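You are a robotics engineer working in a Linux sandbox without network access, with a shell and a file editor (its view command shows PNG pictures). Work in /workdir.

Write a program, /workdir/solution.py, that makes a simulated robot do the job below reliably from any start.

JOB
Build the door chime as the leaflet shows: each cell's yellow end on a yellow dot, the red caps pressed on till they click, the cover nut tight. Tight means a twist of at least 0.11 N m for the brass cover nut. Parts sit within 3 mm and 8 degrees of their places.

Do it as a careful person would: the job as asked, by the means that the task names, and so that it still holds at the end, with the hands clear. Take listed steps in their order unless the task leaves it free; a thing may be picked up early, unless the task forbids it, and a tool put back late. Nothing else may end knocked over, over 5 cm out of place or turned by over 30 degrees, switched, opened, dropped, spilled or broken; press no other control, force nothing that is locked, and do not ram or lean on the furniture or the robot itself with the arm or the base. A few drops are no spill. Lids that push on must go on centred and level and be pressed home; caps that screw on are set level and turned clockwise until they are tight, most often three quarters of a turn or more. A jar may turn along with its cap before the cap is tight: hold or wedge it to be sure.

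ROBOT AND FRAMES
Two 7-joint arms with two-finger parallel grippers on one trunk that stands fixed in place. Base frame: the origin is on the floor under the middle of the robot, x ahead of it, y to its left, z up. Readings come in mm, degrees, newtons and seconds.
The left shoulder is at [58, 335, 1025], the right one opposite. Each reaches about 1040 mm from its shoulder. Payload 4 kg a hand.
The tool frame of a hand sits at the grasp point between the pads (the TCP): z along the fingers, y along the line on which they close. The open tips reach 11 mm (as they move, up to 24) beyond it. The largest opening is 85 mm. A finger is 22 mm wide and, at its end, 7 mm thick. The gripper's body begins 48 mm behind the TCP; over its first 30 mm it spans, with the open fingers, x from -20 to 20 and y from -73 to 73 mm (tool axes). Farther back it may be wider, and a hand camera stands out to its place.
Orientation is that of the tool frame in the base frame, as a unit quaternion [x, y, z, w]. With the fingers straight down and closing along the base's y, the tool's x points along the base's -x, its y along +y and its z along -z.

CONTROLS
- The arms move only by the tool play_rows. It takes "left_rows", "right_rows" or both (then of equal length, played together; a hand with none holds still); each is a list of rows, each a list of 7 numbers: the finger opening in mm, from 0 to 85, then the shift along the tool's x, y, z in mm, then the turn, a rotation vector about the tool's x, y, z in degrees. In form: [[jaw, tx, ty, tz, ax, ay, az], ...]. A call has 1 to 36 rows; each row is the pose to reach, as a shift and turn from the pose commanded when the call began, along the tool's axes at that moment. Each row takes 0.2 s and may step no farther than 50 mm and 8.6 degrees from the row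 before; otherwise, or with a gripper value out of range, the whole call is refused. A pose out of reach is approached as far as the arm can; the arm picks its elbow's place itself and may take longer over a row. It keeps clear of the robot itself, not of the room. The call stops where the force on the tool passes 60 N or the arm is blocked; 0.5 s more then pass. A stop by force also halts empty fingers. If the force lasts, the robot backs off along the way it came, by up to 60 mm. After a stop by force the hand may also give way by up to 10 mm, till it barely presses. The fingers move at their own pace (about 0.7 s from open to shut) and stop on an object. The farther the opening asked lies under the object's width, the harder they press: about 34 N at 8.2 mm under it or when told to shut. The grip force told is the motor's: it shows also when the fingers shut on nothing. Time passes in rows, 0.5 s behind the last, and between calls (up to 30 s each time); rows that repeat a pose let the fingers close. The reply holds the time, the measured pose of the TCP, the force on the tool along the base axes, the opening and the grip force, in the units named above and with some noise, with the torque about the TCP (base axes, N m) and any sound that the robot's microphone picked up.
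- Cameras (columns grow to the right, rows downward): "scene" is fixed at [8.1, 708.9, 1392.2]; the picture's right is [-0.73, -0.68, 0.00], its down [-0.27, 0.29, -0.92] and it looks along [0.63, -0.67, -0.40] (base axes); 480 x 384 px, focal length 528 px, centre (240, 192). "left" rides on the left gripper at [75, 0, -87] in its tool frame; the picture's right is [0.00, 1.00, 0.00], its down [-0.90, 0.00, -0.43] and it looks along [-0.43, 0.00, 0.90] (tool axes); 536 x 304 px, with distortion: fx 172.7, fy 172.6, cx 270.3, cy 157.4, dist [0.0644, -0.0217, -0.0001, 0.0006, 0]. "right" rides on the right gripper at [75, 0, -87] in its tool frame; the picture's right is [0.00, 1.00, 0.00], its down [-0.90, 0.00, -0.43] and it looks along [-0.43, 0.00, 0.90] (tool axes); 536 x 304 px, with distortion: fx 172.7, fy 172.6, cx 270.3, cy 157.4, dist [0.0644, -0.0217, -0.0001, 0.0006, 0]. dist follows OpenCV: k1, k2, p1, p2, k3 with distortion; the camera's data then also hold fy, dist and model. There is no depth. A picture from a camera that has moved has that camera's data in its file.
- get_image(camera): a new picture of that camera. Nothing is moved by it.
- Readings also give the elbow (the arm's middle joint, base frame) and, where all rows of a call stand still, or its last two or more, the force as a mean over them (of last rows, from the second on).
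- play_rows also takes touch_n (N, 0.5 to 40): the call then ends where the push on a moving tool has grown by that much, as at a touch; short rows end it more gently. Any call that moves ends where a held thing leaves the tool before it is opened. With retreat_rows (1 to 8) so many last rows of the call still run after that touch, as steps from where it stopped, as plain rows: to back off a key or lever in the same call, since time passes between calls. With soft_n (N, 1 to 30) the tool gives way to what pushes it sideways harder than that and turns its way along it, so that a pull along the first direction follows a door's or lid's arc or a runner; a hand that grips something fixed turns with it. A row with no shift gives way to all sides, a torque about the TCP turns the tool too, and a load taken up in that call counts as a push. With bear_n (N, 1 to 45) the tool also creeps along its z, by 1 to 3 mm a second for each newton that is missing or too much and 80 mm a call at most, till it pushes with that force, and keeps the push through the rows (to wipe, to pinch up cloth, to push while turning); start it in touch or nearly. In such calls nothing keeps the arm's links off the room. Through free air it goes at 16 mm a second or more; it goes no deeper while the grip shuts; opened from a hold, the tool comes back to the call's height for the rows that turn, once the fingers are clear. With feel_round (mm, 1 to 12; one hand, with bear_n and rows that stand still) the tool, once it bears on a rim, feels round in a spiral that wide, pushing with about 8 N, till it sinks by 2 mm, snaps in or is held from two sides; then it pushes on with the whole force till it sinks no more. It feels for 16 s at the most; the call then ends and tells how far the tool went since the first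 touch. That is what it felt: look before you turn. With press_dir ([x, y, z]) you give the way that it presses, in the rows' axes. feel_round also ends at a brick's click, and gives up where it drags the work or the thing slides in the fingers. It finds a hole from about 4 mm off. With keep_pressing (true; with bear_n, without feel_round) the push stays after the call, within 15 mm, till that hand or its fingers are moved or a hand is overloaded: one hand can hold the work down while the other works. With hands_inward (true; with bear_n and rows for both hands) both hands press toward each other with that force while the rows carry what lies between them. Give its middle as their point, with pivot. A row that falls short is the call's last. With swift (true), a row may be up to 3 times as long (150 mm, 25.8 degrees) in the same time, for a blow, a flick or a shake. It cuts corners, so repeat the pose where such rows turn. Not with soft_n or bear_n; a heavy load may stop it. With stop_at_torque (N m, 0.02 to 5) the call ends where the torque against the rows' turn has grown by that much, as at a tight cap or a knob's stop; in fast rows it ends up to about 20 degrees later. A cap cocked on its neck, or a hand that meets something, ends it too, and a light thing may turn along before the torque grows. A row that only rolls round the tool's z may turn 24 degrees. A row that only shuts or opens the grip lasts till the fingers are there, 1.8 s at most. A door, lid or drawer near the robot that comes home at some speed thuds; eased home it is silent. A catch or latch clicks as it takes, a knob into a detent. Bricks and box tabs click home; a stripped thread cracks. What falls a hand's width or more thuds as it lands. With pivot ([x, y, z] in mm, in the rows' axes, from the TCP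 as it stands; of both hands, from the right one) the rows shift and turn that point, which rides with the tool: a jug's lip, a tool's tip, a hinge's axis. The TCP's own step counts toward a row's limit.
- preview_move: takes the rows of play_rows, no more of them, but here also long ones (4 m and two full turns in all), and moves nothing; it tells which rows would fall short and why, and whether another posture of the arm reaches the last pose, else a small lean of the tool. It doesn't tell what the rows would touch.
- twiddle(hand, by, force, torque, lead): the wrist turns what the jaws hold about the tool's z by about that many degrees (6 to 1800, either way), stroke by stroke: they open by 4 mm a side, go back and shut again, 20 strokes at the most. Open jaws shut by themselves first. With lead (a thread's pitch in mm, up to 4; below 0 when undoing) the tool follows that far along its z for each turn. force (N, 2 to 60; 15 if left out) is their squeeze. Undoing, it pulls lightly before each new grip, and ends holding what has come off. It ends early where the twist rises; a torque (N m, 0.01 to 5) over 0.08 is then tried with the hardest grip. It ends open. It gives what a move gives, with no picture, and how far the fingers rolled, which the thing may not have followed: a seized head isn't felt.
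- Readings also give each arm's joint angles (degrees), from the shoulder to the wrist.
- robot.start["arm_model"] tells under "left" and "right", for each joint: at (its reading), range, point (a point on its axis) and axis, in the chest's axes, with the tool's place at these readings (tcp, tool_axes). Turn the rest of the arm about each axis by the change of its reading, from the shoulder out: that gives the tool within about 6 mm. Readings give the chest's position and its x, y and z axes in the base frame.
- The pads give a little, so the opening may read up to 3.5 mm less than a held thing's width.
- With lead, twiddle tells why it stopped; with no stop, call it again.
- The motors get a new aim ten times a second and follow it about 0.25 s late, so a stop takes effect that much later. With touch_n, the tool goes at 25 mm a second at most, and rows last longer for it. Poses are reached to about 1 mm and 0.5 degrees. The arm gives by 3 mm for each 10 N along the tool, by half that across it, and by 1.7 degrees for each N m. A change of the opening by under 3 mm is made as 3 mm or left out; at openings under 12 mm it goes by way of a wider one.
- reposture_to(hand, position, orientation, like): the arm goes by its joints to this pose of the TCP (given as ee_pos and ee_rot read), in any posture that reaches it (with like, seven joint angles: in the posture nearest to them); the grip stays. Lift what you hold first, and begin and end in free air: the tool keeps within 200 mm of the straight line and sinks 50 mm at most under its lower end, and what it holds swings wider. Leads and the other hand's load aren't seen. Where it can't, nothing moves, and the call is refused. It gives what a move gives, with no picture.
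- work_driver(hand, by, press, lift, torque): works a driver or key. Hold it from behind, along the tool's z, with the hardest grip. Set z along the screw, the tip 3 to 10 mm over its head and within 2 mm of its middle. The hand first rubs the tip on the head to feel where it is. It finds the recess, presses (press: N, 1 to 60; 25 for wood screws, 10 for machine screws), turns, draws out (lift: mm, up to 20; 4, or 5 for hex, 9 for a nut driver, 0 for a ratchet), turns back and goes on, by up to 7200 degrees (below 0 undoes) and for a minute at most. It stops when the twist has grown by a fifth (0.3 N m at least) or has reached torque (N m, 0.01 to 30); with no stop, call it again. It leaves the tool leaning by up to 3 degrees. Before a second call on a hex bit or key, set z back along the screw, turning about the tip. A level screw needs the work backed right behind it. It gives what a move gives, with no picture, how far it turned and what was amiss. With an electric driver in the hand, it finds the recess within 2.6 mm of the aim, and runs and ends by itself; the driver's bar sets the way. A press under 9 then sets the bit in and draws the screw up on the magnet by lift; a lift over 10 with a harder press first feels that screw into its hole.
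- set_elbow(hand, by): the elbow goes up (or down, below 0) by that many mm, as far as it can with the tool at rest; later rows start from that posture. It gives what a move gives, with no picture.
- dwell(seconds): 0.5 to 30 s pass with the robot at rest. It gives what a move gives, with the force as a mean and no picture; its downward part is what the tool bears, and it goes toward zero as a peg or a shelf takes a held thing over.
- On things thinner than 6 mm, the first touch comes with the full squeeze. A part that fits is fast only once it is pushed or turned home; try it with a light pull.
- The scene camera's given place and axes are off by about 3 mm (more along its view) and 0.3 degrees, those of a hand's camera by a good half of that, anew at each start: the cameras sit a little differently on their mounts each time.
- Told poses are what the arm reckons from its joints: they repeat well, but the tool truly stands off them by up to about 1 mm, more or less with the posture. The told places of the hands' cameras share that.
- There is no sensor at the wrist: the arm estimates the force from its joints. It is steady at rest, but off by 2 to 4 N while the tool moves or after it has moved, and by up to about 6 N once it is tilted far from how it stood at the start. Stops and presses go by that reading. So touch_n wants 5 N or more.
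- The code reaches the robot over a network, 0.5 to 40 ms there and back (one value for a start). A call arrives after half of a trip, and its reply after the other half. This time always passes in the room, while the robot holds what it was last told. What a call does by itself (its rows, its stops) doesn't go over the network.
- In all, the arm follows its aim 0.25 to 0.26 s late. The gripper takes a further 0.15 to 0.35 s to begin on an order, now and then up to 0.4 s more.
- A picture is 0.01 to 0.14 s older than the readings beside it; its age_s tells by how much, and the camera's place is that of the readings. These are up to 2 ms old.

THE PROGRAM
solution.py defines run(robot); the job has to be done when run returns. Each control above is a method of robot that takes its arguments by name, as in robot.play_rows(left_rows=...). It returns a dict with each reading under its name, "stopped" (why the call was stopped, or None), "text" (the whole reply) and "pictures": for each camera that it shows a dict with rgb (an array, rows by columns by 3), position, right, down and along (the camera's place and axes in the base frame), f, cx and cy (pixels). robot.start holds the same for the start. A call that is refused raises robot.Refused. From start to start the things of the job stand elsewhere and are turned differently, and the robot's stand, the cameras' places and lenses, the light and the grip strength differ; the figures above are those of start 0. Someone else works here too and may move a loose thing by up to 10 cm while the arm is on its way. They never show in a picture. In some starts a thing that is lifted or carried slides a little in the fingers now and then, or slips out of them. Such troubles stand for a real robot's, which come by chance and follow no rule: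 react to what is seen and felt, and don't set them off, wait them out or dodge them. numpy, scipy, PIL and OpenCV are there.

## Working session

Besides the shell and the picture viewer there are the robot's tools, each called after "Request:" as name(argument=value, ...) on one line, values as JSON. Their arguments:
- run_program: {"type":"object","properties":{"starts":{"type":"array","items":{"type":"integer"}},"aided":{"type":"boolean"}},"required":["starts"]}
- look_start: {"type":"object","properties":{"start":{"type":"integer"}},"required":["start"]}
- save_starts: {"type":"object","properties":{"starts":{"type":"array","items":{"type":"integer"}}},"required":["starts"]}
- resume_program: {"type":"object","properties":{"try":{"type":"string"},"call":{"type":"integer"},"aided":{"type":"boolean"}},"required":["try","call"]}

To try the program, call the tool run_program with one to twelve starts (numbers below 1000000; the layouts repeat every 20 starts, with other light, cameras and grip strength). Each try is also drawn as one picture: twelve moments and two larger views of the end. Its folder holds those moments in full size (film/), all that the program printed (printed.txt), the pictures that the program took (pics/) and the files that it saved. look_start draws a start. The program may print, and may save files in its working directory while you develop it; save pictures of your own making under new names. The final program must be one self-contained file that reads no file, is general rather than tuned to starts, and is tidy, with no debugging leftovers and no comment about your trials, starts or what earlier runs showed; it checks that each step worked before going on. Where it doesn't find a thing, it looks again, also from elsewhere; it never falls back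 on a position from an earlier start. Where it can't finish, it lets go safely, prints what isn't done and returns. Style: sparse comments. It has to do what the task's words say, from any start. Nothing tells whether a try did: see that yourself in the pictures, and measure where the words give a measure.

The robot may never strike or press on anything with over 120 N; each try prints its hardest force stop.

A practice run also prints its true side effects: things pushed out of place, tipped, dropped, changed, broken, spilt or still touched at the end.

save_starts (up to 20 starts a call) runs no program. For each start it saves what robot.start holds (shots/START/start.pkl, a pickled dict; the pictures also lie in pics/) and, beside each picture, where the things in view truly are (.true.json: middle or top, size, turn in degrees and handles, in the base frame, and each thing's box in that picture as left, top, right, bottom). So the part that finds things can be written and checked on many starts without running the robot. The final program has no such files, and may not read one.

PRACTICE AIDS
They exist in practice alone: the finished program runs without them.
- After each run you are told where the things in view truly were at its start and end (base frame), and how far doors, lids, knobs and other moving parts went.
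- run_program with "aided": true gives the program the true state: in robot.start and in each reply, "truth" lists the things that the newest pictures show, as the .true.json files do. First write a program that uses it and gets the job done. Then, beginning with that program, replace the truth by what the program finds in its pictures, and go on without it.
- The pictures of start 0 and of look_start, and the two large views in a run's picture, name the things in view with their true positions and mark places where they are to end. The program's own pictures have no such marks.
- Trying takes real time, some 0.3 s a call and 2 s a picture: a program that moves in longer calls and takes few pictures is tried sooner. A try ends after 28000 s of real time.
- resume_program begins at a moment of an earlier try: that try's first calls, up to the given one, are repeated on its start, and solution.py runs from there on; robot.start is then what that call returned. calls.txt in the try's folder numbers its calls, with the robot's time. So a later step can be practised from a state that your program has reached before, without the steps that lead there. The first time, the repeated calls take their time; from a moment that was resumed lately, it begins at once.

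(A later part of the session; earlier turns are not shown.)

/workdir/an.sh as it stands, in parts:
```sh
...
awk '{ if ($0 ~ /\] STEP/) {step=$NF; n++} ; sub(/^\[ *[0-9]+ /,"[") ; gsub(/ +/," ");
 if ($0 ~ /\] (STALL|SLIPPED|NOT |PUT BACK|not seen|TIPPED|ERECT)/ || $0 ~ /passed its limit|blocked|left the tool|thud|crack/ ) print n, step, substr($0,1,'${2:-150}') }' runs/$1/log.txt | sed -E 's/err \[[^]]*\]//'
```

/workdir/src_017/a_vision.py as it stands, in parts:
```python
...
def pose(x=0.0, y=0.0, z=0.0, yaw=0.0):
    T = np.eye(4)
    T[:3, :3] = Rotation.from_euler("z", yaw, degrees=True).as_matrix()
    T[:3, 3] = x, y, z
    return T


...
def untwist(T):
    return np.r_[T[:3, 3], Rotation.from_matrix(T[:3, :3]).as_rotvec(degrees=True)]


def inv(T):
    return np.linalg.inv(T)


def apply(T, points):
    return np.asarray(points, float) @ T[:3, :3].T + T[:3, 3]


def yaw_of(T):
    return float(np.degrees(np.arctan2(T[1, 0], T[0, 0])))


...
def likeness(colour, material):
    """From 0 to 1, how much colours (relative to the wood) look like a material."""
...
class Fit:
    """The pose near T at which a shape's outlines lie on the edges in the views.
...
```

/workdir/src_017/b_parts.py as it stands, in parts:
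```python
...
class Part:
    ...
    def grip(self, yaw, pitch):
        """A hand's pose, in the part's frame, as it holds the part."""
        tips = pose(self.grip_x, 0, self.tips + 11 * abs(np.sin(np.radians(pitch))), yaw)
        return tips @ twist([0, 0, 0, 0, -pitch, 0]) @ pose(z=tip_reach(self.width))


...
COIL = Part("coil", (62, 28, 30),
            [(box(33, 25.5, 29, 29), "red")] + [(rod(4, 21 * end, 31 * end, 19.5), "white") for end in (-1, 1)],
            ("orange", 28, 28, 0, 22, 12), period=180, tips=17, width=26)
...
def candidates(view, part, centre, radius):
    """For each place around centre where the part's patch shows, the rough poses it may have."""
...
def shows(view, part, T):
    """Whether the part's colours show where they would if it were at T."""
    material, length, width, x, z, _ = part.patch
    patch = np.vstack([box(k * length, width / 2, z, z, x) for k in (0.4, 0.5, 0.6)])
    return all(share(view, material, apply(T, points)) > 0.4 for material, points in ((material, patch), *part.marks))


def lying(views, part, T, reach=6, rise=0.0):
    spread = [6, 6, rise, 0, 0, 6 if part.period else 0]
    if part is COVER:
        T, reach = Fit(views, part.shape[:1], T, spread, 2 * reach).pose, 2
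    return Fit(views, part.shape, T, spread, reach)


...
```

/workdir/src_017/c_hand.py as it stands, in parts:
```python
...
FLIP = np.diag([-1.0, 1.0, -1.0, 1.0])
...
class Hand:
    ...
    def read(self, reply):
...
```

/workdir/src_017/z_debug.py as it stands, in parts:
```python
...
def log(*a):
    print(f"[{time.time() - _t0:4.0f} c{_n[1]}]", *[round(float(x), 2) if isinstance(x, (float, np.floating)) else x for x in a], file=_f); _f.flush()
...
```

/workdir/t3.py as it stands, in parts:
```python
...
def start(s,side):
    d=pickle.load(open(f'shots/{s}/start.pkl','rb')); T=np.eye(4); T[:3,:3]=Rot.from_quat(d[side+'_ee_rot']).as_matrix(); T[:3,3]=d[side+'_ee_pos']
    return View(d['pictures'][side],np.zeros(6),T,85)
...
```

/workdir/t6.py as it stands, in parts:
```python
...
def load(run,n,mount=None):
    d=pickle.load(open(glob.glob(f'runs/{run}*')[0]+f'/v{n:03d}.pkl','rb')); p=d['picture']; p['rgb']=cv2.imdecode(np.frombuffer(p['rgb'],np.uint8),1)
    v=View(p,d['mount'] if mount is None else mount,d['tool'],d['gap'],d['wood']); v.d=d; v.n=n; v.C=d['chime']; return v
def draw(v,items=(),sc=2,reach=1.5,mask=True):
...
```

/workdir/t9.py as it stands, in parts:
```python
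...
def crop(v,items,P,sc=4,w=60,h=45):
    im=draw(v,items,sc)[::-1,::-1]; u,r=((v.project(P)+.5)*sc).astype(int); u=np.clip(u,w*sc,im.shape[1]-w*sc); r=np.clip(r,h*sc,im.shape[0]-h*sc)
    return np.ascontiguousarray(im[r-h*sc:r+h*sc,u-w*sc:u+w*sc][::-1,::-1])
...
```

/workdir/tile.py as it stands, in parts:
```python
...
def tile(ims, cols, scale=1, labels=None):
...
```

```bash
cd /workdir && grep -E "view (2[0-9]|3[0-5]) " runs/017_start0/log.txt | cut -c1-60; cat > t21.py <<'E'
from t9 import *
ims=[];ns=[21,24,29,31,32,34]
for n in ns:
    v=load('017_start0',n); ims.append(crop(v,[],apply(v.C,[-60,0,15]),sc=3,w=80,h=60))
cv2.imwrite('mine/o.png',tile(ims,3,1.0,ns))
E
python3 t21.py; for s in 0 6 7 10 12 17; do grep -E "DOWN cell|PRESSED" runs/017_start$s/log.txt | sed -E 's/^\[ *[0-9]+ (c[0-9]+)\] /\1 /; s/ +/ /g' | head -16 | tr '\n' ';'; echo; echo; done
```

```text
[ 160 c56]   view 20 left offer cell
[ 183 c67]   view 21 left placed cell
[ 194 c72]   view 22 left hover cell
[ 210 c79]   view 23 left offer cell
[ 232 c90]   view 24 left placed cell
[ 247 c96]   view 25 left hover cell
[ 259 c103]   view 26 left lost cell
[ 265 c105]   view 27 left hover cell
[ 275 c111]   view 28 left offer cell
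[ 300 c122]   view 29 left placed cell
[ 316 c128]   view 30 right hover cell
[ 330 c134]   view 31 right offer cell
[ 356 c145]   view 32 right placed cell
[ 368 c150]   view 33 right hover clamp
[ 380 c156]   view 34 right offer clamp
[ 398 c165]   view 35 right placed clamp
c63 DOWN cell [0.37 0.93 1.79] [-0.8 -1.1 14.7];c69 PRESSED 20 1.49 [-0.9 -0.2 1.5] 0;c86 DOWN cell [ 0.67 0.05 -0.11] [-3.3 1.9 10.7];c92 PRESSED 20 -0.61 [-3.4 2.4 18.5] 0;c118 DOWN cell [0.28 0.2 0.39] [ 0.1 -0.2 9.7];c124 PRESSED 20 -0.01 [-0.2 0.2 2.1] 0;c141 DOWN cell [-0.05 -0.69 5.5 ] [-8.9 -3.7 25.4];c147 PRESSED 20 -0.5 [-4.4 -3.8 17.5] 0;c167 PRESSED 8 0.5 [-0.3 -1. 1. ] 0;c205 PRESSED 8 -1.0 [-0.8 -1.2 0.3] 0;c297 PRESSED 8 0.0 [ 0.1 -0.4 1.2] 0;c317 PRESSED 8 0.1 [-1. -1.6 1.6] 0;c338 PRESSED 38 -0.3 [-4.9 -4.3 23.8] 1;c359 PRESSED 38 0.59 [ 4.9 -1.4 23.2] 0;c365 PRESSED 50 0.39 [-2.6 0.2 3. ] 1;c385 PRESSED 38 -0.41 [-6.5 5.5 29.6] 2;

c61 DOWN cell [-0.01 1. -0.1 ] [-1.8 1.2 14.9];c67 PRESSED 20 -0.0 [-1.2 0.2 2.7] 0;c84 DOWN cell [ 0.06 -0.35 -0.7 ] [-5. 1.8 15.4];c90 PRESSED 20 -0.3 [-2.3 -0.3 2.6] 0;c107 DOWN cell [0.28 0.46 0.7 ] [-1.9 1.4 15.2];c113 PRESSED 20 -0.1 [-2.1 -1.8 2.8] 0;c130 DOWN cell [ 0.01 -0.41 -1. ] [-5.9 1.4 13.6];c136 PRESSED 20 0.1 [-2.4 -0.3 2.6] 0;c157 PRESSED 8 -0.0 [0.7 0.8 1. ] 0;c179 PRESSED 8 -1.2 [ 0. -0.2 2.3] 0;c275 PRESSED 8 -0.0 [-0.6 -0.1 1.5] 0;c295 PRESSED 8 -0.3 [0.5 0. 2.3] 0;c326 PRESSED 38 0.4 [-3. -0.8 5. ] 1;c346 PRESSED 38 -0.1 [-6.7 3.7 31.4] 2;c366 PRESSED 38 0.3 [-2.5 -1. 5.6] 3;c386 PRESSED 38 -0.2 [-5.7 6.8 34.2] 4;

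c63 DOWN cell [0.25 0.98 0.7 ] [-1.7 1.9 13.5];c69 PRESSED 20 -0.2 [0. 0.6 1.3] 0;c86 DOWN cell [0.79 0.01 0.4 ] [-2.8 2.6 13.1];c92 PRESSED 20 0.0 [-0.6 1. 1.7] 0;c110 DOWN cell [0.46 1.07 0.8 ] [-1.4 2.7 13.1];c117 PRESSED 20 -0.5 [-2.7 4.3 17.6] 0;c135 DOWN cell [1.07 0.04 0.8 ] [-3.8 2.3 12.1];c141 PRESSED 20 -0.6 [-5.3 4.5 16.8] 0;c162 PRESSED 8 0.0 [-0.1 0.4 0.2] 0;c185 PRESSED 8 -1.2 [-0.1 -1. -1.7] 0;c284 PRESSED 8 -0.2 [ 0.1 -1. -1.3] 0;c304 PRESSED 8 -0.3 [0.1 0.4 0.4] 0;

c60 DOWN cell [0.88 0.59 1.9 ] [-1.6 0. 13.3];c66 PRESSED 20 -0.5 [-4.3 1.7 16.8] 0;c83 DOWN cell [ 0.03 0.31 -0.5 ] [-0.8 0.3 10.3];c89 PRESSED 20 -0.1 [-1.5 -1. 1.5] 0;c106 DOWN cell [ 0. 0.84 -0.5 ] [-0.7 -0.9 7.8];c112 PRESSED 20 0.1 [-1.4 -0.5 1.3] 0;c129 DOWN cell [ 0.43 -0.34 0. ] [-3.9 2. 9.4];c135 PRESSED 20 -0.6 [-3.1 1.2 15.1] 0;c156 PRESSED 8 -0.0 [-0.9 -0.6 1.3] 0;c188 PRESSED 8 -1.2 [0.5 0.3 0.3] 0;c288 PRESSED 8 0.1 [-0.8 -0.6 1.2] 0;c308 PRESSED 8 -0.1 [0.3 1.8 0.9] 0;c329 PRESSED 38 0.6 [-4.5 -2.8 28.3] 0;c335 PRESSED 50 0.4 [-0.6 -2.2 4.3] 1;c357 PRESSED 38 -0.1 [-3.9 2.8 22.2] 1;c377 PRESSED 38 -0.1 [-5.5 4.1 30.6] 2;

c59 DOWN cell [0.73 0.9 1.3 ] [-1.4 0.5 13.2];c65 PRESSED 20 -0.1 [0.1 0.7 4.5] 0;c82 DOWN cell [ 0.55 -0.04 -1.3 ] [-4. -1.3 10.9];c88 PRESSED 20 -0.2 [-0.4 -0.8 2.4] 0;c105 DOWN cell [0.67 0.69 1.1 ] [-2. 0.5 13.6];c111 PRESSED 20 0.8 [ 0.4 -0.7 0.1] 0;c129 DOWN cell [ 0.52 -0.18 -1.7 ] [-1.9 0.5 8.5];c135 PRESSED 20 -0.6 [-2.6 0.8 19.5] 0;c156 PRESSED 8 -0.1 [-0.1 0. 2.2] 0;c178 PRESSED 8 -0.9 [-0.5 -1.4 2.1] 0;c274 PRESSED 8 -0.1 [1.4 0. 1.9] 0;c303 PRESSED 8 -0.0 [ 0.1 -1.4 1.5] 0;c324 PRESSED 38 -0.3 [-3.1 -5.1 24.9] 1;c344 PRESSED 38 -0.5 [-4.4 -3.5 28.5] 2;c369 PRESSED 38 -0.6 [ 1. -0.8 5.3] 1;

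c60 DOWN cell [0.52 1.12 0.5 ] [-1. -0.3 14.7];c66 PRESSED 20 -0.2 [-0.9 -0.3 1.9] 0;c82 DOWN cell [ 0.26 0.16 -0.8 ] [-3.3 -0.8 12.5];c88 PRESSED 20 0.1 [-0.7 0.9 1.3] 0;c104 DOWN cell [0.26 0.39 0.5 ] [-1.4 1.5 12.2];c110 PRESSED 20 -0.4 [-2.7 0.5 16.7] 0;c126 DOWN cell [ 0.77 -0.14 -0.2 ] [-3.5 0.9 14.3];c132 PRESSED 20 0.1 [-0.5 0. 2.3] 0;c153 PRESSED 8 -0.2 [0.3 1.1 1. ] 0;c176 PRESSED 8 -1.2 [ 1.2 0.2 -0.8] 0;c273 PRESSED 8 -0.1 [ 1.1 -0.2 0.8] 0;c293 PRESSED 8 -0.2 [0.7 0.9 1.8] 0;c314 PRESSED 38 -0.3 [-6.2 -1.3 24.5] 1;c336 PRESSED 38 0.1 [-7.1 3.3 27.2] 1;c356 PRESSED 38 -0.2 [-7.4 5.4 33.9] 2;c376 PRESSED 38 -0.2 [-6.7 5.1 30.7] 3;
```

View /workdir/mine/o.png

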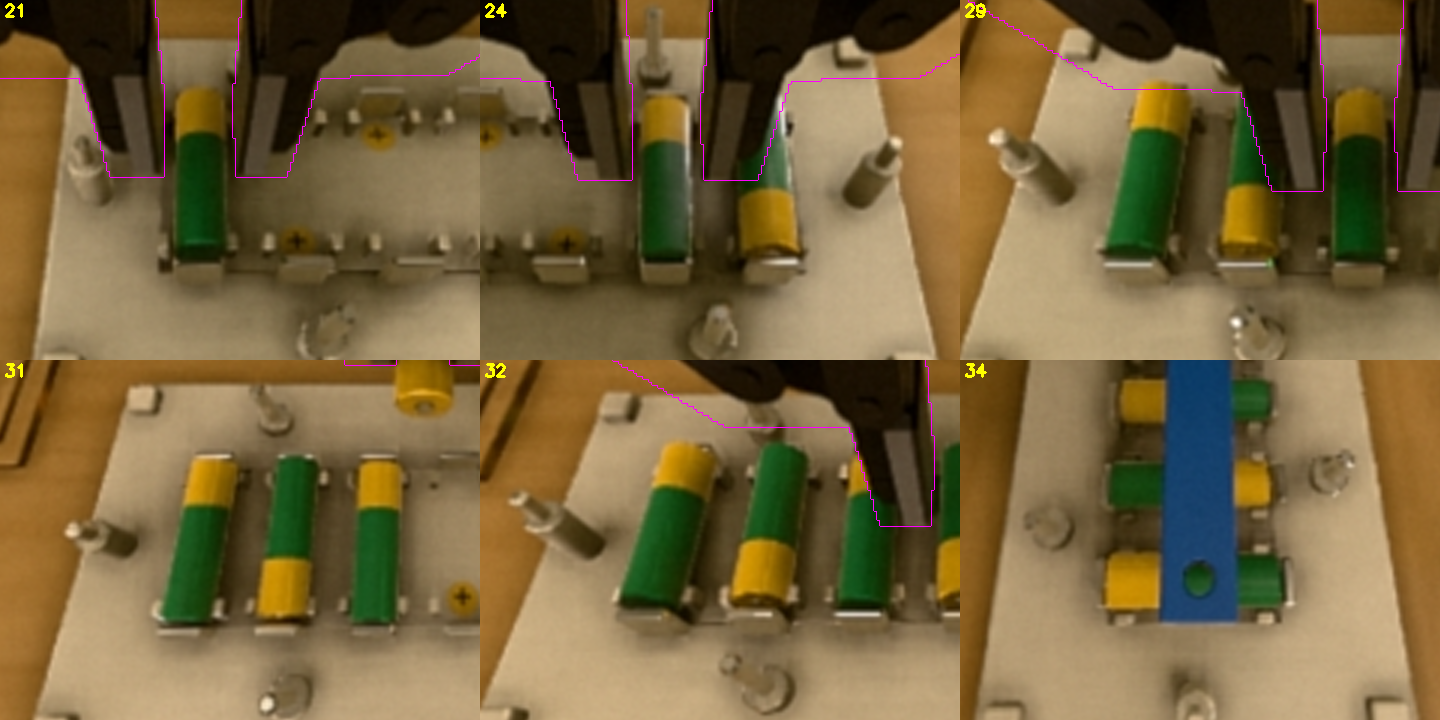

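```bash
cd /workdir && f() { sed -E 's/^\[ *[0-9]+ (c[0-9]+)\] /\1 /; s/ +/ /g' | cut -c1-${1:-260}; }; grep -E "c3(5[89]|6[0-9]|70)\]" runs/017_start0/log.txt | f 330; echo; grep -E "c3(2[89]|3[0-9])\]" runs/017_start10/log.txt | f 330
```

```text
c358 l at [56.1 45.62 77.99] yaw 1 tilt 6.5 err [ 0.1 0.62 -0.01] F [-0.01 -0.5 1.2 ] gap 0.0 27.0 j7 141 spl 15 
c359 l at [56.1 45.82 64.59] yaw 1 tilt 1.9 err [ 0.1 0.82 20.43] F [ 1.47 4.88 23.2 ] gap 0.0 23.3 j7 143 spl 6 {'touch_n': 38} 
c359 PRESSED 38 0.59 [ 4.9 -1.4 23.2] 0
c360 l at [56.1 45.72 64.59] yaw 1 tilt 1.8 err [ 0.1 0.72 -13.41] F [ 1.37 4.78 21.9 ] gap 0.0 24.0 j7 143 spl 5 
c361 l at [-0.51 38.94 65.99] yaw 1 tilt 1.6 err [ -0.51 -1.06 -34.01] F [ 0.29 -0.8 0. ] gap 0.0 27.0 j7 144 spl 18 
c362 view 66 left offer 
c362 chime [ 0. 0.13 -0.01] 0.98 128 [0.07 0.06 0.03] 0.2
c363 l at [54.89 45.52 78.29] yaw 1 tilt 6.6 err [-1.11 0.52 0.29] F [ 0.2 -0.1 0.7] gap 0.0 27.5 j7 141 spl 15 
c364 l at [55.89 45.81 63.79] yaw 1 tilt 1.9 err [-0.11 0.81 24.63] F [-0.27 1.9 26.3 ] gap 0.0 24.4 j7 143 spl 6 {'touch_n': 40} heard: snap
c365 l at [56. 46.21 64.39] yaw 1 tilt 2.6 err [-0. 1.21 46.06] F [-0.24 -2.6 3. ] gap 0.0 27.9 j7 142 spl 9 stopped in row 13 (left hand): the arm was blocked; the commanded pose is now the measured one
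c365 PRESSED 50 0.39 [-2.6 0.2 3. ] 1
c366 l at [55.37 44.22 67.99] yaw 1 tilt 1.8 err [ -0.63 -0.78 -10.01] F [-1.89 0.93 -0.5 ] gap 0.0 27.5 j7 142 spl 6 
c366 STEP caps
c366 plan cap left 0.53 [-378.11 -29.73 -0. ] [ 0. 0. 25.5 0. 0. 15. ]
c367 l at [-379.23 -29.57 58.19] yaw 15 tilt 0.1 err [-0.68 2.07 0.2 ] F [-0.1 0. -0.2] gap 24.0 0.1 j7 167 spl 8 
c368 view 67 left hover cap
c368 seen [-0.39 -0.84 0. 0. -0. 0. ] [1.0]
c369 l at [-377.95 -30.89 40.19] yaw 15 tilt 0.1 err [-0.24 1.15 0.2 ] F [-0.19 0.4 1.2 ] gap 24.0 0.0 j7 166 spl 8 
c370 l at [-377.96 -31.69 24.39] yaw 15 tilt 0.2 err [-0.25 0.35 -1.1 ] F [-0.19 1. -0.6 ] gap 24.0 0.1 j7 166 spl 8 {'touch_n': 7} 

c328 r at [-55.69 45.23 77.7 ] yaw 0 tilt 0.1 err [ 0.31 0.23 -0.3 ] F [ 1.1 -0.11 0. ] gap 0.0 29.0 j7 140 spl 37 
c329 r at [-56.49 45.83 64.6 ] yaw 0 tilt 1.0 err [-0.49 0.83 20.43] F [ 2.78 -4.51 28.3 ] gap 0.0 26.1 j7 139 spl 39 {'touch_n': 38} 
c329 PRESSED 38 0.6 [-4.5 -2.8 28.3] 0
c330 r at [-55.99 44.73 77.4 ] yaw 0 tilt 0.1 err [ 0.01 -0.27 -0.6 ] F [ 0.4 0.2 -0.6] gap 0.0 28.7 j7 140 spl 38 
c331 r at [ -0.11 39.67 100.1 ] yaw 0 tilt 0.1 err [-0.11 -0.33 0.1 ] F [ 0.3 -0.7 -0.2] gap 0.0 29.4 j7 143 spl 42 
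c332 view 66 right offer 
c332 chime [-0.03 0.51 -0.01] 0.99 113 [0.08 0.08 0.04] 0.23
c333 r at [-56.16 45.31 78.1 ] yaw 0 tilt 0.1 err [-0.16 0.31 0.1 ] F [0. 1.1 1.8] gap 0.0 28.5 j7 139 spl 40 
c334 r at [-56.56 45.01 63.7 ] yaw 0 tilt 1.2 err [-0.56 0.01 24.53] F [ 3.98 -4.42 33.8 ] gap 0.0 25.5 j7 139 spl 42 {'touch_n': 40} heard: snap
c335 r at [-56.76 46.21 64.4 ] yaw 0 tilt 1.8 err [-0.76 1.21 46.06] F [ 2.2 -0.61 4.3 ] gap 0.0 29.2 j7 139 spl 43 stopped in row 12 (right hand): the force on the tool passed its limit at 61 N (the readings are from after the stop); the commanded pose is now the measured one
c335 PRESSED 50 0.4 [-0.6 -2.2 4.3] 1
c336 r at [-56.36 45.11 76.1 ] yaw 0 tilt 0.1 err [-0.36 0.11 -1.9 ] F [-0.4 -0.2 -0.7] gap 0.0 28.8 j7 139 spl 40 
c336 STEP caps
c336 plan cap left 4.01 [-245.99 -88.92 -0. ] [ 0. 0. 25.5 0. 0. 0. ]
c337 r at [ 308.88 -214.42 220.3 ] yaw -60 tilt 0.3 err [-0.16 0.4 -0.2 ] F [-0.8 -0.8 -0.5] gap 0.0 29.0 j7 124 spl -3 
c338 l at [-429.53 -216.12 217.1 ] yaw 43 tilt 0.3 err [0. 0. 0.] F [ 1.1 -0.7 -2.1] gap 17.9 0.0 j7 143 spl 45 ELBOW 
c339 l at [-245.18 -92.04 57.7 ] yaw 0 tilt 0.3 err [-0.17 -0.33 0.2 ] F [ 1.11 -2. -1. ] gap 24.1 0.2 j7 169 spl -31 
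```

```bash
cd /workdir && f() { sed -E 's/^\[ *[0-9]+ (c[0-9]+)\] /\1 /; s/ +/ /g' | cut -c1-${1:-260}; }; awk '/STEP/{n++} n==16' runs/017_start12/log.txt | f 200; tail -5 runs/017_start12/calls.txt | cut -c1-300
```

```text
c370 STEP caps
c370 plan cap left 19.02 [-381.84 184.26 -0. ] [ 0. 1.67 26.21 -3.14 -3.14 -89.96]
c371 l at [-40.24 -45.59 77.2 ] yaw 0 tilt 0.4 err [0. 0. 0.] F [0.51 1.8 1.4 ] gap 0.0 22.7 j7 115 spl 167 ELBOW 
c372 l at [-257.15 13.9 90. ] yaw 170 tilt 2.4 err [ 0.05 -0.22 -0.2 ] F [ 0.09 -0.8 1.7 ] gap 24.0 0.1 j7 -12 spl 84 
c373 l at [-384.65 183.86 55.8 ] yaw -90 tilt 4.0 err [-0.62 -0.8 -1.11] F [-0.11 -0.9 0.8 ] gap 24.0 0.1 j7 -92 spl 61 
c374 view 66 left hover cap
c374 seen [-1.14 -0.7 0. -0. -0. 0. ] [0.8888888888888888]
c375 l at [-383.26 183.15 39.3 ] yaw -90 tilt 4.1 err [ 0.08 -0.36 0.39] F [ 1.3 -0.21 2.5 ] gap 24.0 0.1 j7 -93 spl 66 
c376 l at [-383.06 183.05 23.8 ] yaw -90 tilt 4.0 err [ 0.28 -0.47 -0.61] F [-0.8 -0.19 2.1 ] gap 24.0 0.0 j7 -94 spl 69 {'touch_n': 7} 
c377 l at [-383.16 183.05 24.2 ] yaw -90 tilt 4.0 err [ 0.04 -0.23 0.09] F [-0.6 0. 2.7] gap 14.0 20.4 j7 -94 spl 69 
c378 l at [-383.25 183.95 36.7 ] yaw -90 tilt 4.1 err [-0.07 0.78 0.55] F [-0.01 -1.3 -0.8 ] gap 14.0 21.4 j7 -93 spl 67 
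c379 l at [-383.16 183.65 35.8 ] yaw -90 tilt 4.1 err [0. 0. 0.] F [ 0.4 -0.6 -0.5] gap 14.0 20.8 j7 -86 spl 26 ELBOW 
c380 l at [-147.41 42.79 96.6 ] yaw 103 tilt 4.1 err [-0.39 -0.8 -0.42] F [-0.2 0.4 1.9] gap 14.0 20.9 j7 27 spl 159 
c381 l at [-63.22 41.3 98.6 ] yaw 44 tilt 3.8 err [-63.22 1.3 -1.4 ] F [-0.7 -0.29 1.5 ] gap 14.0 21.2 j7 73 spl 178 
c382 view 67 left offer cap
c382 chime [0.05 0.88 0.29] 0.97 56 [0.14 0.43 0.18] -0.45
c383 l at [-63.42 41.3 98.6 ] yaw 44 tilt 3.9 err [0. 0. 0.] F [-0.7 -0.29 1.5 ] gap 14.0 20.6 j7 73 spl 178 ELBOW 
c384 l at [-60.43 40.68 98.8 ] yaw 41 tilt 4.0 err [-60.43 0.68 -1.2 ] F [ 0.8 -0.31 2. ] gap 14.0 21.1 j7 74 spl 186 
c385 view 68 left offer cap
c385 chime [0.25 0.19 0.05] 0.92 72 [0.29 0.17 0.09] -0.38
c385 held [-0.67 0.24 -0. -0. -0. -0. ] 0.8 16 [0.18 0.23 0. 0. 0. 0. ] True
c386 l at [-57.76 38.71 98.7 ] yaw 40 tilt 4.0 err [-97.99 84.53 27.7 ] F [-0.2 -0.5 1. ] gap 14.0 20.7 j7 76 spl 186 
c387 l at [-51.43 30.75 95.9 ] yaw 36 tilt 4.1 err [-72.07 59.66 21.76] F [0.5 0.4 0.6] gap 14.0 20.9 j7 80 spl 181 
c387 PUT BACK cap
c388 l at [-51.33 30.65 95.9 ] yaw 36 tilt 4.1 err [0. 0. 0.] F [0.5 0.4 0.6] gap 14.0 20.7 j7 80 spl 181 ELBOW 
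c389 l at [-283.81 44.46 93.4 ] yaw -160 tilt 4.1 err [0.9 0.6 0.09] F [ 1.89 -1.12 0.1 ] gap 14.0 21.3 j7 -44 spl 115 
c390 l at [-383.56 182.97 43.1 ] yaw -90 tilt 3.9 err [-0.3 -0.2 -1.1] F [0.11 0.7 1.1 ] gap 14.0 20.7 j7 -93 spl 68 
c391 l at [-383.06 183.06 24.4 ] yaw -90 tilt 3.9 err [ 0.2 -0.1 0.2] F [1.91 1.18 2.4 ] gap 14.0 21.0 j7 -95 spl 74 {'touch_n': 7} 
c392 l at [-383.06 183.06 24.3 ] yaw -90 tilt 3.9 err [ 0.1 -0.05 0. ] F [1.51 1.09 1.9 ] gap 24.3 0.2 j7 -95 spl 74 
c393 l at [-383.26 183.27 55.7 ] yaw -90 tilt 4.1 err [-0.15 0.18 -0.6 ] F [-0.4 -0.1 0.9] gap 24.3 0.0 j7 -94 spl 66 
c394 l at [-383.36 183.27 56.1 ] yaw -90 tilt 3.9 err [0. 0. 0.] F [0.3 0.3 0.6] gap 24.0 0.0 j7 -86 spl 27 ELBOW 
c395 l at [-432.11 -208.11 219.6 ] yaw -16 tilt 0.2 err [0.23 0.2 0.1 ] F [-0.29 1.3 1.4 ] gap 24.3 0.0 j7 -129 spl -53 
391 580.9 s play_rows
392 582.4 s play_rows
393 583.1 s play_rows
394 584.6 s set_elbow
395 588.7 s play_rows
```

```bash
cd /workdir && python3 - <<'E'
import pickle,glob,numpy as np
d=pickle.load(open(sorted(glob.glob('shots/*/start.pkl'))[0],'rb'))
m=d['arm_model']
for s in m:
    print(s, m[s] if not isinstance(m[s],dict) else '')
    if isinstance(m[s],dict):
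        for k,v in m[s].items(): 
            if isinstance(v,list) and v and isinstance(v[0],dict):
                for j in v: print('  ',j)
            else: print(k,v)
E
f() { sed -E 's/^\[ *[0-9]+ (c[0-9]+)\] /\1 /; s/ +/ /g; s/err \[[^]]*\] F \[[^]]*\]//' | cut -c1-${1:-260}; }; awk '/STEP/{n++} n==15' runs/017_start12/log.txt | f 120
```

```text
left 
at [-22.55, 11.1, -49.67, 84.59, 8.42, 88.19, 153.17]
range [[-175.0, 175.0], [-126.0, 126.0], [-175.0, 175.0], [2.0, 145.0], [-175.0, 175.0], [-117.0, 117.0], [-175.0, 175.0]]
point [[60.0, 330.0, -128.4], [57.9, 335.0, 0.0], [92.9, 356.4, 206.4], [127.5, 366.3, 413.8], [310.5, 266.5, 408.2], [404.9, 218.6, 404.8], [404.8, 218.4, 237.4]]
axis [[0.0, 0.0, -1.0], [-0.3835, 0.9235, 0.0], [0.1778, 0.0738, 0.9813], [0.4426, 0.8846, -0.1467], [0.8918, -0.4514, -0.0315], [0.4516, 0.8922, -0.0003], [-0.0001, -0.0003, -1.0]]
slides [False, False, False, False, False, False, False]
tcp [404.8, 218.3, 95.3]
tool_axes [[-1.0, 0.0003, 0.0001], [0.0003, 1.0, -0.0003], [-0.0001, -0.0003, -1.0]]
right 
at [-15.15, 15.52, -49.66, 80.42, 11.76, 89.46, 146.41]
range [[-175.0, 175.0], [-126.0, 126.0], [-175.0, 175.0], [2.0, 145.0], [-175.0, 175.0], [-117.0, 117.0], [-175.0, 175.0]]
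point [[60.0, -330.0, -128.4], [58.6, -335.2, 0.0], [111.3, -356.1, 202.7], [162.1, -365.6, 406.7], [332.3, -245.1, 405.9], [420.5, -186.3, 404.8], [420.2, -186.3, 237.3]]
axis [[0.0, 0.0, 1.0], [0.2614, 0.9652, 0.0], [-0.2582, 0.0699, -0.9636], [-0.5397, 0.8168, 0.2039], [-0.8331, -0.5531, 0.0104], [-0.5531, 0.8331, 0.0002], [0.001, 0.0004, 1.0]]
slides [False, False, False, False, False, False, False]
tcp [420.1, -186.3, 95.3]
tool_axes [[-1.0, 0.0002, 0.001], [0.0002, 1.0, -0.0004], [-0.001, -0.0004, -1.0]]
c345 STEP caps
c345 plan cap left 5.01 [-369.5 -77.73 -0. ] [ 0. 0. 25.5 0. 0. 30. ]
c346 r at [ 308.52 -215.14 220.5 ] yaw -60 tilt 0.3  gap 0.0 22.0 j7 112 spl -2 
c347 l at [-430.68 -208.38 219.3 ] yaw -16 tilt 0.1  gap 18.4 0.0 j7 -150 spl 61 ELBOW 
c348 l at [-398.27 -139.52 150.8 ] yaw 179 tilt 0.1  gap 24.3 0.0 j7 -5 spl 113 
c349 l at [-369.71 -77.13 56.7 ] yaw 30 tilt 0.2  gap 24.3 0.1 j7 98 spl 274 
c350 view 63 left hover cap
c350 seen [ 0.63 -0.4 0. -0. 0. 0. ] [0.9230769230769231]
c351 l at [-369.71 -77.33 37.6 ] yaw 30 tilt 0.1  gap 24.3 0.1 j7 97 spl 276 
c352 l at [-370.11 -77.23 23.8 ] yaw 30 tilt 0.2  gap 24.3 0.1 j7 96 spl 279 {'touch_n': 7} 
c353 l at [-370.11 -77.23 23.9 ] yaw 30 tilt 0.1  gap 14.0 22.7 j7 96 spl 279 
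c354 l at [-369.31 -76.93 36.1 ] yaw 30 tilt 0.2  gap 14.0 23.4 j7 96 spl 276 
c355 l at [-369.81 -76.83 36.4 ] yaw 30 tilt 0.2  gap 14.0 23.0 j7 104 spl 254 ELBOW 
c356 l at [-46.54 25.28 98.8 ] yaw 4 tilt 0.4  gap 13.5 22.8 j7 112 spl 181 
c357 view 64 left offer cap
c357 chime [0.93 0.46 0.05] 1.0 193 [0.1 0.08 0.04] -0.33
c357 held [ 0.41 0.17 0. -0. -0. -0. ] 0.76 13 [0.24 0.26 0. 0. 0. 0. ] True
c358 l at [-40.54 -46.09 70.5 ] yaw 0 tilt 0.3  gap 13.5 22.9 j7 102 spl 219 
c359 l at [-40.34 -45.39 67.6 ] yaw 0 tilt 0.4  gap 13.5 23.5 j7 102 spl 219 
c360 l at [-40.23 -45.19 64.9 ] yaw 1 tilt 0.3  gap 13.5 23.6 j7 102 spl 219 
c361 l at [-39.74 -45.3 62.7 ] yaw 0 tilt 0.2  gap 13.5 23.4 j7 102 spl 221 
c362 l at [-40.03 -44.7 53.3 ] yaw 1 tilt 0.3  gap 13.5 22.8 j7 101 spl 223 {'touch_n': 14} 
c362 DOWN cap 0 [-0.2 0.85 -0.4 ] [ 0. -0.3 7.5]
c363 l at [-39.93 -44.7 53.3 ] yaw 1 tilt 0.3  gap 13.5 23.4 j7 101 spl 223 
c364 l at [-40.13 -44.7 53.4 ] yaw 1 tilt 0.3  gap 18.1 0.0 j7 101 spl 224 
c365 l at [-39.64 -45.7 73.1 ] yaw 1 tilt 0.3  gap 18.1 0.1 j7 102 spl 219 
c366 view 65 left placed cap
c367 l at [-39.93 -45. 72.9 ] yaw 1 tilt 0.3  gap 18.1 0.0 j7 111 spl 184 ELBOW 
c368 l at [-40.24 -45.39 78.3 ] yaw 1 tilt 0.3  gap 0.0 22.6 j7 111 spl 184 
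c369 l at [-39.64 -45.3 63.4 ] yaw 1 tilt 0.2  gap 0.0 18.9 j7 110 spl 188 {'touch_n': 38} heard: snap | stopped in row 
c369 PRESSED 38 -0.6 [ 1. -0.8 5.3] 1
c370 l at [-40.14 -45.7 76.7 ] yaw 1 tilt 0.4  gap 0.0 22.9 j7 110 spl 185 
```

```bash
cd /workdir && for s in 0 6 7 10 12 17; do for h in l r; do grep -E "^\[.*\] +$h at" runs/017_start$s/log.txt | grep -oE "spl -?[0-9]+" | awk -v s=$s -v h=$h '{v=$2; if(NR==1||v<mn)mn=v; if(NR==1||v>mx)mx=v; if (v>100) b++} END{print s,h,mn,mx,b+0,NR}'; done; done; ls runs/017_start12 | grep -v pkl | head -40; head -c 1500 runs/017_start12/calls.txt
```

```text
0 l -99 104 1 170
0 r -112 63 0 243
6 l -245 290 13 230
6 r -70 60 0 148
7 l -141 58 0 363
7 r -66 68 0 120
10 l -139 74 0 212
10 r -139 49 0 113
12 l -98 279 29 184
12 r -119 65 0 143
17 l -141 74 0 194
17 r -97 62 0 192
calls.txt
film
film.png
log.txt
pics
printed.txt
solution.py
state112.bin
state136.bin
state157.bin
state179.bin
state197.bin
state218.bin
state235.bin
state252.bin
state275.bin
state304.bin
state325.bin
state345.bin
state370.bin
state44.bin
state66.bin
state89.bin
1 2.0 s play_rows
2 3.7 s play_rows
3 3.7 s get_image
4 7.3 s play_rows
5 9.4 s play_rows
6 11.2 s play_rows
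7 11.2 s get_image
8 14.5 s play_rows
9 14.5 s get_image
10 17.8 s play_rows
11 17.8 s get_image
12 21.1 s play_rows
13 21.2 s get_image
14 26.3 s play_rows
15 29.8 s play_rows
16 29.8 s get_image
17 31.7 s play_rows
18 31.8 s get_image
19 33.5 s play_rows
20 33.5 s get_image
21 35.4 s play_rows
22 35.4 s get_image
23 36.9 s play_rows
24 37.0 s get_image
25 40.3 s play_rows
26 44.6 s play_rows
27 46.3 s play_rows
28 47.8 s play_rows
29 47.8 s get_image
30 51.2 s play_rows
31 51.2 s get_image
32 54.5 s play_rows
33 54.5 s get_image
34 57.8 s play_rows
35 57.8 s get_image
36 63.0 s play_rows
37 66.3 s play_rows
38 66.3 s get_image
39 68.3 s play_rows
40 68.3 s get_image
41 70.4 s play_rows
42 70.4 s get_image
43 72.3 s play_rows
44 72.3 s get_image
45 91.8 s play_rows
46 91.8 s get_image
47 92.5 s play_rows
48 93.7 s play_rows
49 95.2 s play_rows
50 96.1 s play_rows
51 98.4 s play_rows
52 98.4 s get_image
53 99.6 s play_rows
54 100.7 s play_rows
55 101.6 s play_rows
56 102.5 s play_rows
57 103.6 s play_rows
58 106.1 s play_rows
59 107.7 s play_rows
60 108.4 s play_rows
61 109.9 s play_rows
62 111.2 s play_rows
63 111.2 s get_image
64 113.3 s play_rows
65 116.2 s play_rows
66 117.1 s play_rows
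67 119.1 s play_rows
68 119.1 s get_image
69 119.8 s play_rows
70 120.9 s play_rows
71 122.4 s play_rows
72 123.3 s play_rows
73 128.4 s play_rows
74 129.8 s play_rows
75 129.8 s ge
```

```bash
cd /workdir && f() { sed -E 's/^\[ *[0-9]+ (c[0-9]+)\] /\1 /; s/ +/ /g; s/err \[[^]]*\] F \[[^]]*\]//' | cut -c1-${1:-260}; }; awk '/STEP/{n++} n==17' runs/017_start0/log.txt | f 170 | head -52; for s in 6 17; do awk '/STEP/{n++} n==17' runs/017_start$s/log.txt | grep -E "held|DOWN|PRESS|plan"| f 170; done
```

```text
c408 STEP cover
c408 plan cover right 122.79 [246.06 203.17 -0. ] [-5. 0. 64.72 0. 0. 0. ]
c409 l at [-433.48 -260.81 220.89] yaw 44 tilt 0.1  gap 0.0 27.5 j7 147 spl 21 
c410 r at [ 0.14 39.63 100.5 ] yaw 0 tilt 0.4  gap 0.0 26.8 j7 148 spl 27 
c411 view 73 right offer 
c411 chime [0.03 0.34 0.12] 0.99 136 [0.08 0.08 0.04] -0.43
c412 r at [240.93 202.45 98.3 ] yaw -90 tilt 11.5  gap 34.0 0.0 j7 86 spl -2 
c413 view 74 right offer 
c413 seen [ 0.11 1.08 -0. 0. 0. 0.06] [0.957983193277311]
c414 r at [241.15 203.95 78.8 ] yaw -89 tilt 10.4  gap 34.0 0.0 j7 87 spl -2 
c415 r at [241.45 203.64 65.6 ] yaw -90 tilt 9.4  gap 34.0 0.5 j7 87 spl -1 {'touch_n': 7} 
c416 r at [241.64 203.14 65.8 ] yaw -90 tilt 9.3  gap 25.2 31.2 j7 87 spl -1 
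c417 r at [241.83 202.83 75.7 ] yaw -89 tilt 10.6  gap 24.8 29.7 j7 87 spl -2 
c418 r at [ -5.78 1.19 129.2 ] yaw -89 tilt 0.8  gap 24.8 29.3 j7 62 spl -2 
c419 view 75 right offer cover
c419 held [-0.21 -5.51 -1.03 -6.47 0.23 0.3 ] 0.95 818 [0.07 0.07 0.07 0.08 0.1 0.03] True
c419 PUT BACK cover
c420 r at [241.45 203.74 85.3 ] yaw -90 tilt 10.8  gap 24.8 29.5 j7 87 spl -2 
c421 r at [241.54 203.04 68.9 ] yaw -90 tilt 9.4  gap 24.8 30.0 j7 87 spl -2 {'touch_n': 7} 
c422 r at [241.53 202.74 68.9 ] yaw -90 tilt 9.4  gap 33.5 0.0 j7 87 spl -2 
c423 r at [241.24 203.24 136.7 ] yaw -90 tilt 14.6  gap 33.5 0.1 j7 87 spl -1 
c423 plan cover right 140.45 [246.72 213.64 0.86] [-5. 0. 64.72 0. 0. 0. ]
c424 r at [ 1.01 40.28 98.8 ] yaw -0 tilt 0.1  gap 33.5 0.2 j7 147 spl 31 
c425 view 76 right offer 
c425 chime [ 0.04 0.24 -0.02] 1.0 139 [0.08 0.08 0.04] -0.08
c426 r at [241.51 213.88 98. ] yaw -90 tilt 13.6  gap 33.5 0.1 j7 86 spl -0 
c427 view 77 right offer 
c427 seen [-0.36 -7.81 -0.86 -0. 0. 0.35] [0.9758909853249476]
c428 r at [240.49 206.8 80.7 ] yaw -89 tilt 11.2  gap 33.5 0.0 j7 87 spl 0 
c429 r at [240.86 205.59 65.2 ] yaw -89 tilt 9.9  gap 34.0 0.1 j7 87 spl -0 {'touch_n': 7} 
c430 r at [241.35 204.69 65.9 ] yaw -89 tilt 9.8  gap 25.2 31.7 j7 87 spl 0 
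c431 r at [240.97 205.89 75.2 ] yaw -89 tilt 10.7  gap 24.8 30.9 j7 87 spl 0 
c432 r at [ -5.34 0.03 129. ] yaw -89 tilt 0.8  gap 24.8 30.9 j7 60 spl 5 
c433 view 78 right offer cover
c433 held [ 0.43 -5.76 -1.33 -6.92 0.08 0.31] 0.96 818 [0.07 0.07 0.07 0.08 0.1 0.03] True
c433 PUT BACK cover
c434 r at [241.75 204.98 85.7 ] yaw -89 tilt 11.5  gap 24.8 31.2 j7 86 spl 1 
c435 r at [240.95 204.59 69.3 ] yaw -89 tilt 9.8  gap 24.8 30.5 j7 86 spl 2 {'touch_n': 7} 
c436 r at [241.04 204.19 69.3 ] yaw -89 tilt 9.8  gap 33.5 0.2 j7 86 spl 1 
c437 r at [241.15 204.89 135.7 ] yaw -89 tilt 15.1  gap 33.5 0.1 j7 86 spl 2 
c437 plan cover right 144.81 [246.2 215.81 0.95] [-5. 0. 64.72 0. 0. 0. ]
c438 r at [ 0.55 39.44 100.7 ] yaw 0 tilt 0.4  gap 33.5 0.0 j7 146 spl 34 
c439 view 79 right offer 
c439 chime [-0.16 -0.14 0.04] 0.98 176 [0.08 0.07 0.03] -0.23
c440 r at [241.23 215.28 99. ] yaw -89 tilt 14.1  gap 33.5 0.1 j7 86 spl 5 
c441 view 80 right offer 
c441 seen [-0.2 -8.54 -0. -0. -0. 0.31] [0.6613924050632911]
c441 plan cover right 128.87 [246.25 207.25 0.95] [-5. 0. 64.72 0. 0. 0. ]
c442 r at [ -0.36 40. 100.4 ] yaw -0 tilt 0.1  gap 33.5 0.1 j7 145 spl 38 
c443 view 81 right offer 
c443 chime [ 0.21 -0.17 -0.02] 0.98 191 [0.08 0.07 0.03] -0.39
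c444 r at [240.82 208.23 98.5 ] yaw -89 tilt 12.8  gap 33.5 0.0 j7 86 spl 4 
c387 plan cover right 9.85 [232.23 193.83 0. ] [-5. 0. 64.72 0. 0. 0. ]
c400 held [-0.11 0.95 0.16 0.2 0.23 0.14] 0.95 844 [0.06 0.06 0.07 0.07 0.09 0.02] False
c405 DOWN cover 0 [-0.01 0.29 0.27] [-0.1 -1.4 6.2]
c377 plan cover right 51.97 [244.54 207.61 0. ] [-5. 0. 64.72 0. 0. 0. ]
c390 held [ 0.02 -0.91 -0.86 -2.16 0.13 0.05] 0.96 831 [0.07 0.07 0.08 0.07 0.1 0.02] False
c395 DOWN cover 0 [-0.31 0.21 -0.93] [1. 0.1 2.7]
c401 PRESSED 8 -0.1 [ 2.1 -0.5 1.9] 1
```

```bash
cd /workdir && f() { sed -E 's/^\[ *[0-9]+ (c[0-9]+)\] /\1 /; s/ +/ /g; s/err \[[^]]*\] F \[[^]]*\]//' | cut -c1-${1:-260}; }; grep -B7 -A6 "SLIPPED" runs/017_start0/log.txt runs/017_start10/log.txt runs/017_start12/log.txt -h | grep -vE "view|DOWN" | f 150; grep -B7 -A1 "PUT BACK coil" runs/017_start0/log.txt | f 170;  grep -B4 -A4 "not seen" runs/017_start10/log.txt | f 170
```

```text
c96 seen [-2.27 -0.43 -0. -0. 0. 0.62] [0.890625]
c97 l at [-256.3 53.42 48.09] yaw -0 tilt 0.3  gap 24.0 0.1 j7 163 spl 39 
c98 l at [-256.3 53.12 32.69] yaw -0 tilt 0.4  gap 24.0 0.2 j7 163 spl 40 {'touch_n': 7} 
c99 l at [-256.4 53.12 32.69] yaw -0 tilt 0.3  gap 14.5 23.9 j7 163 spl 40 
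c100 l at [-256.61 53.02 45.29] yaw -0 tilt 0.3  gap 14.5 23.6 j7 163 spl 40 
c101 l at [-0.06 39.84 99.29] yaw 0 tilt 0.9  gap 6.0 0.0 j7 143 spl 21 stopped in row 10 (left hand): the held thing left the tool; the commanded pos
c101 SLIPPED cell
c102 l at [ -0.06 39.94 130.39] yaw -0 tilt 3.9  gap 85.2 0.1 j7 144 spl 22 
c103 stock cell [([662.0, -54.0], [0.8])]
c103 plan cell left 2.07 [-301.47 56.52 5.4 ] [ 0. 0. 27.5 0. 0. 0. ]
c104 l at [-302.8 53.63 65.29] yaw -1 tilt 0.2  gap 24.5 0.1 j7 168 spl 38 
--
c208 l at [-343.02 -18.18 56. ] yaw 15 tilt 0.4  gap 23.5 0.1 j7 170 spl -38 
c209 seen [-0.03 -1. -0. -0. 0. -0. ] [1.0]
c210 l at [-341.82 -17.68 38.2 ] yaw 15 tilt 0.3  gap 23.5 0.0 j7 170 spl -33 
c211 l at [-341.82 -17.78 25.4 ] yaw 15 tilt 0.2  gap 23.5 0.1 j7 169 spl -29 {'touch_n': 7} 
c212 l at [-341.82 -17.78 25.4 ] yaw 15 tilt 0.2  gap 12.0 12.2 j7 169 spl -29 
c213 l at [-341.52 -17.38 38.2 ] yaw 15 tilt 0.2  gap 11.5 0.1 j7 169 spl -28 
c213 SLIPPED grommet
c214 l at [-341.62 -17.58 128.4 ] yaw 26 tilt 0.5  gap 84.8 0.1 j7 156 spl -25 
c215 stock grommet [([452.0, 318.0], [1.0]), ([660.0, 355.0], [1.0]), ([507.0, 306.0], [1.0]), ([533.0, 519.0], [0.4])]
c215 plan grommet left 0.51 [-341.01 -14.11 -0. ] [ 0. 0. 25.5 0. 0. 15. ]
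c216 l at [-340.22 -17.98 55.5 ] yaw 15 tilt 0.0  gap 24.1 0.1 j7 168 spl -27 
--
c277 seen [-0.72 -0.69 -0. 0. -0. -0.2 ] [0.7802690582959642]
c278 r at [251.02 -39.22 43.8 ] yaw -99 tilt 0.2  gap 30.0 0.0 j7 68 spl 3 
c279 r at [251.12 -39.12 34.9 ] yaw -99 tilt 0.2  gap 30.0 0.1 j7 69 spl 0 {'touch_n': 7} 
c280 r at [251.12 -39.02 35. ] yaw -99 tilt 0.2  gap 20.0 24.2 j7 69 spl -0 
c281 r at [251.11 -39.82 47.1 ] yaw -99 tilt 0.2  gap 20.0 24.4 j7 69 spl 0 
c282 r at [217.95 -33.91 93.4 ] yaw -97 tilt 0.2  gap 10.8 0.1 j7 66 spl 2 stopped in row 3 (right hand): the held thing left the tool; the commanded 
c282 SLIPPED short bar
c283 r at [218.15 -34.11 130.1 ] yaw -13 tilt 0.2  gap 85.3 0.2 j7 145 spl 36 
c284 stock short bar [([485.0, -232.0], [0.8])]
c284 plan short bar right 6.37 [250.73 -38.42 12. ] [ 0. 0. 22.5 0. 0. 180. ]
c285 r at [250.62 -39.01 61.8 ] yaw -101 tilt 0.0  gap 30.5 0.0 j7 66 spl 1 
c174 r at [201.29 85.67 40.5 ] yaw 94 tilt 0.3  gap 27.2 31.0 j7 -76 spl -95 
c175 r at [201.5 85.77 52.6 ] yaw 94 tilt 0.2  gap 27.2 30.7 j7 -77 spl -93 
c176 r at [ 76.42 40.43 108.7 ] yaw -101 tilt 0.1  gap 26.8 30.5 j7 61 spl -18 
c177 r at [ 0.31 40.29 108.1 ] yaw 1 tilt 0.1  gap 26.8 31.2 j7 150 spl 19 
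c178 view 37 right offer coil
c178 chime [-0.62 0.48 0.05] 1.0 303 [0.06 0.04 0.03] -0.3
c178 held [ 1.56 0.14 0. -0. 0. 0. ] 0.2 14 [0.3 0.16 0. 0. 0. 0. ] True
c178 PUT BACK coil
c179 r at [124.58 39.84 109.2 ] yaw -164 tilt 0.3  gap 26.8 30.7 j7 8 spl -45 
c157 STEP coil
c157 plan coil right 1.84 [214.82 92.65 0. ] [ 0. 0. 40.58 0. 0. 180. ]
c158 r at [214.35 92.87 75.9 ] yaw -55 tilt 0.3  gap 36.1 0.1 j7 120 spl -12 
c159 view 34 right hover coil
c159 not seen
c160 r at [ -0.17 -21.64 130.1 ] yaw 0 tilt 0.2  gap 84.8 0.0 j7 144 spl 17 
c161 view 35 right hover coil
c162 r at [171.17 -11.47 130.3 ] yaw -14 tilt 0.1  gap 84.8 0.1 j7 150 spl 5 
c163 view 36 right hover coil
```

```bash
cd /workdir && grep -E "placed cover|placed cap" runs/017_start6/log.txt runs/017_start7/log.txt | head -7 | cut -c1-80; cat > t21.py <<'E'
from t9 import *
ims=[]
v=load('017_start0',37); T=v.tool@FLIP@inv(COIL.grip(0,0)); f=Fit([v],COIL.shape,T,COIL.play,4); print(f.score,untwist(inv(T)@f.pose))
ims.append(crop(v,[(COIL.shape,f.pose)],apply(T,[0,0,25]),sc=3,w=80,h=60))
v=load('017_start10',34); T=v.tool@FLIP; T=pose(*T[:2,3],905,yaw_of(T))
cs=candidates(v,COIL,T[:3,3],130); print([c[0][:3,3] for c in cs]); f=lying([v],COIL,T); print(f.score,shows(v,COIL,f.pose),untwist(inv(T)@f.pose))
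ims.append(crop(v,[(COIL.shape,f.pose)],apply(T,[0,0,25]),sc=3,w=80,h=60))
l=v.rgb.copy(); v.rgb=np.dstack([likeness(v.colour,'orange')*255]*3); ims.append(crop(v,[],apply(T,[0,0,25]),sc=3,w=80,h=60))
import re
for run,tag,P in (('017_start7','placed cap',[-56,45,34]),('017_start6','placed cover',[0,0,45]),('017_start6','offer cover',[0,0,90])):
    n=[int(m) for m in re.findall(r'view (\d+) \w+ '+tag,open(f'runs/{run}/log.txt').read())][0]
    v=load(run,n); ims.append(crop(v,[],apply(v.C,P),sc=3,w=80,h=60) if 'cap' in tag else cv2.resize(draw(v,[],1,mask=False),(480,360)))
cv2.imwrite('mine/o.png',tile(ims,3,1.0))
E
python3 t21.py
```

```text
runs/017_start6/log.txt:[ 771 c324]   view 59 left placed cap
runs/017_start6/log.txt:[ 825 c344]   view 62 left placed cap
runs/017_start6/log.txt:[ 886 c364]   view 65 left placed cap
runs/017_start6/log.txt:[ 942 c384]   view 68 left placed cap
runs/017_start6/log.txt:[1012 c409]   view 72 right placed cover
runs/017_start7/log.txt:[ 780 c323]   view 58 right placed cap
0.2028985507246377 [ 1.67  0.15  0.   -0.    0.    0.  ]
[array([ 637.1, -351.5,  905. ])]
0.053763440860215055 False [ 1.84 -6.23  0.    0.   -0.   -2.35]
```

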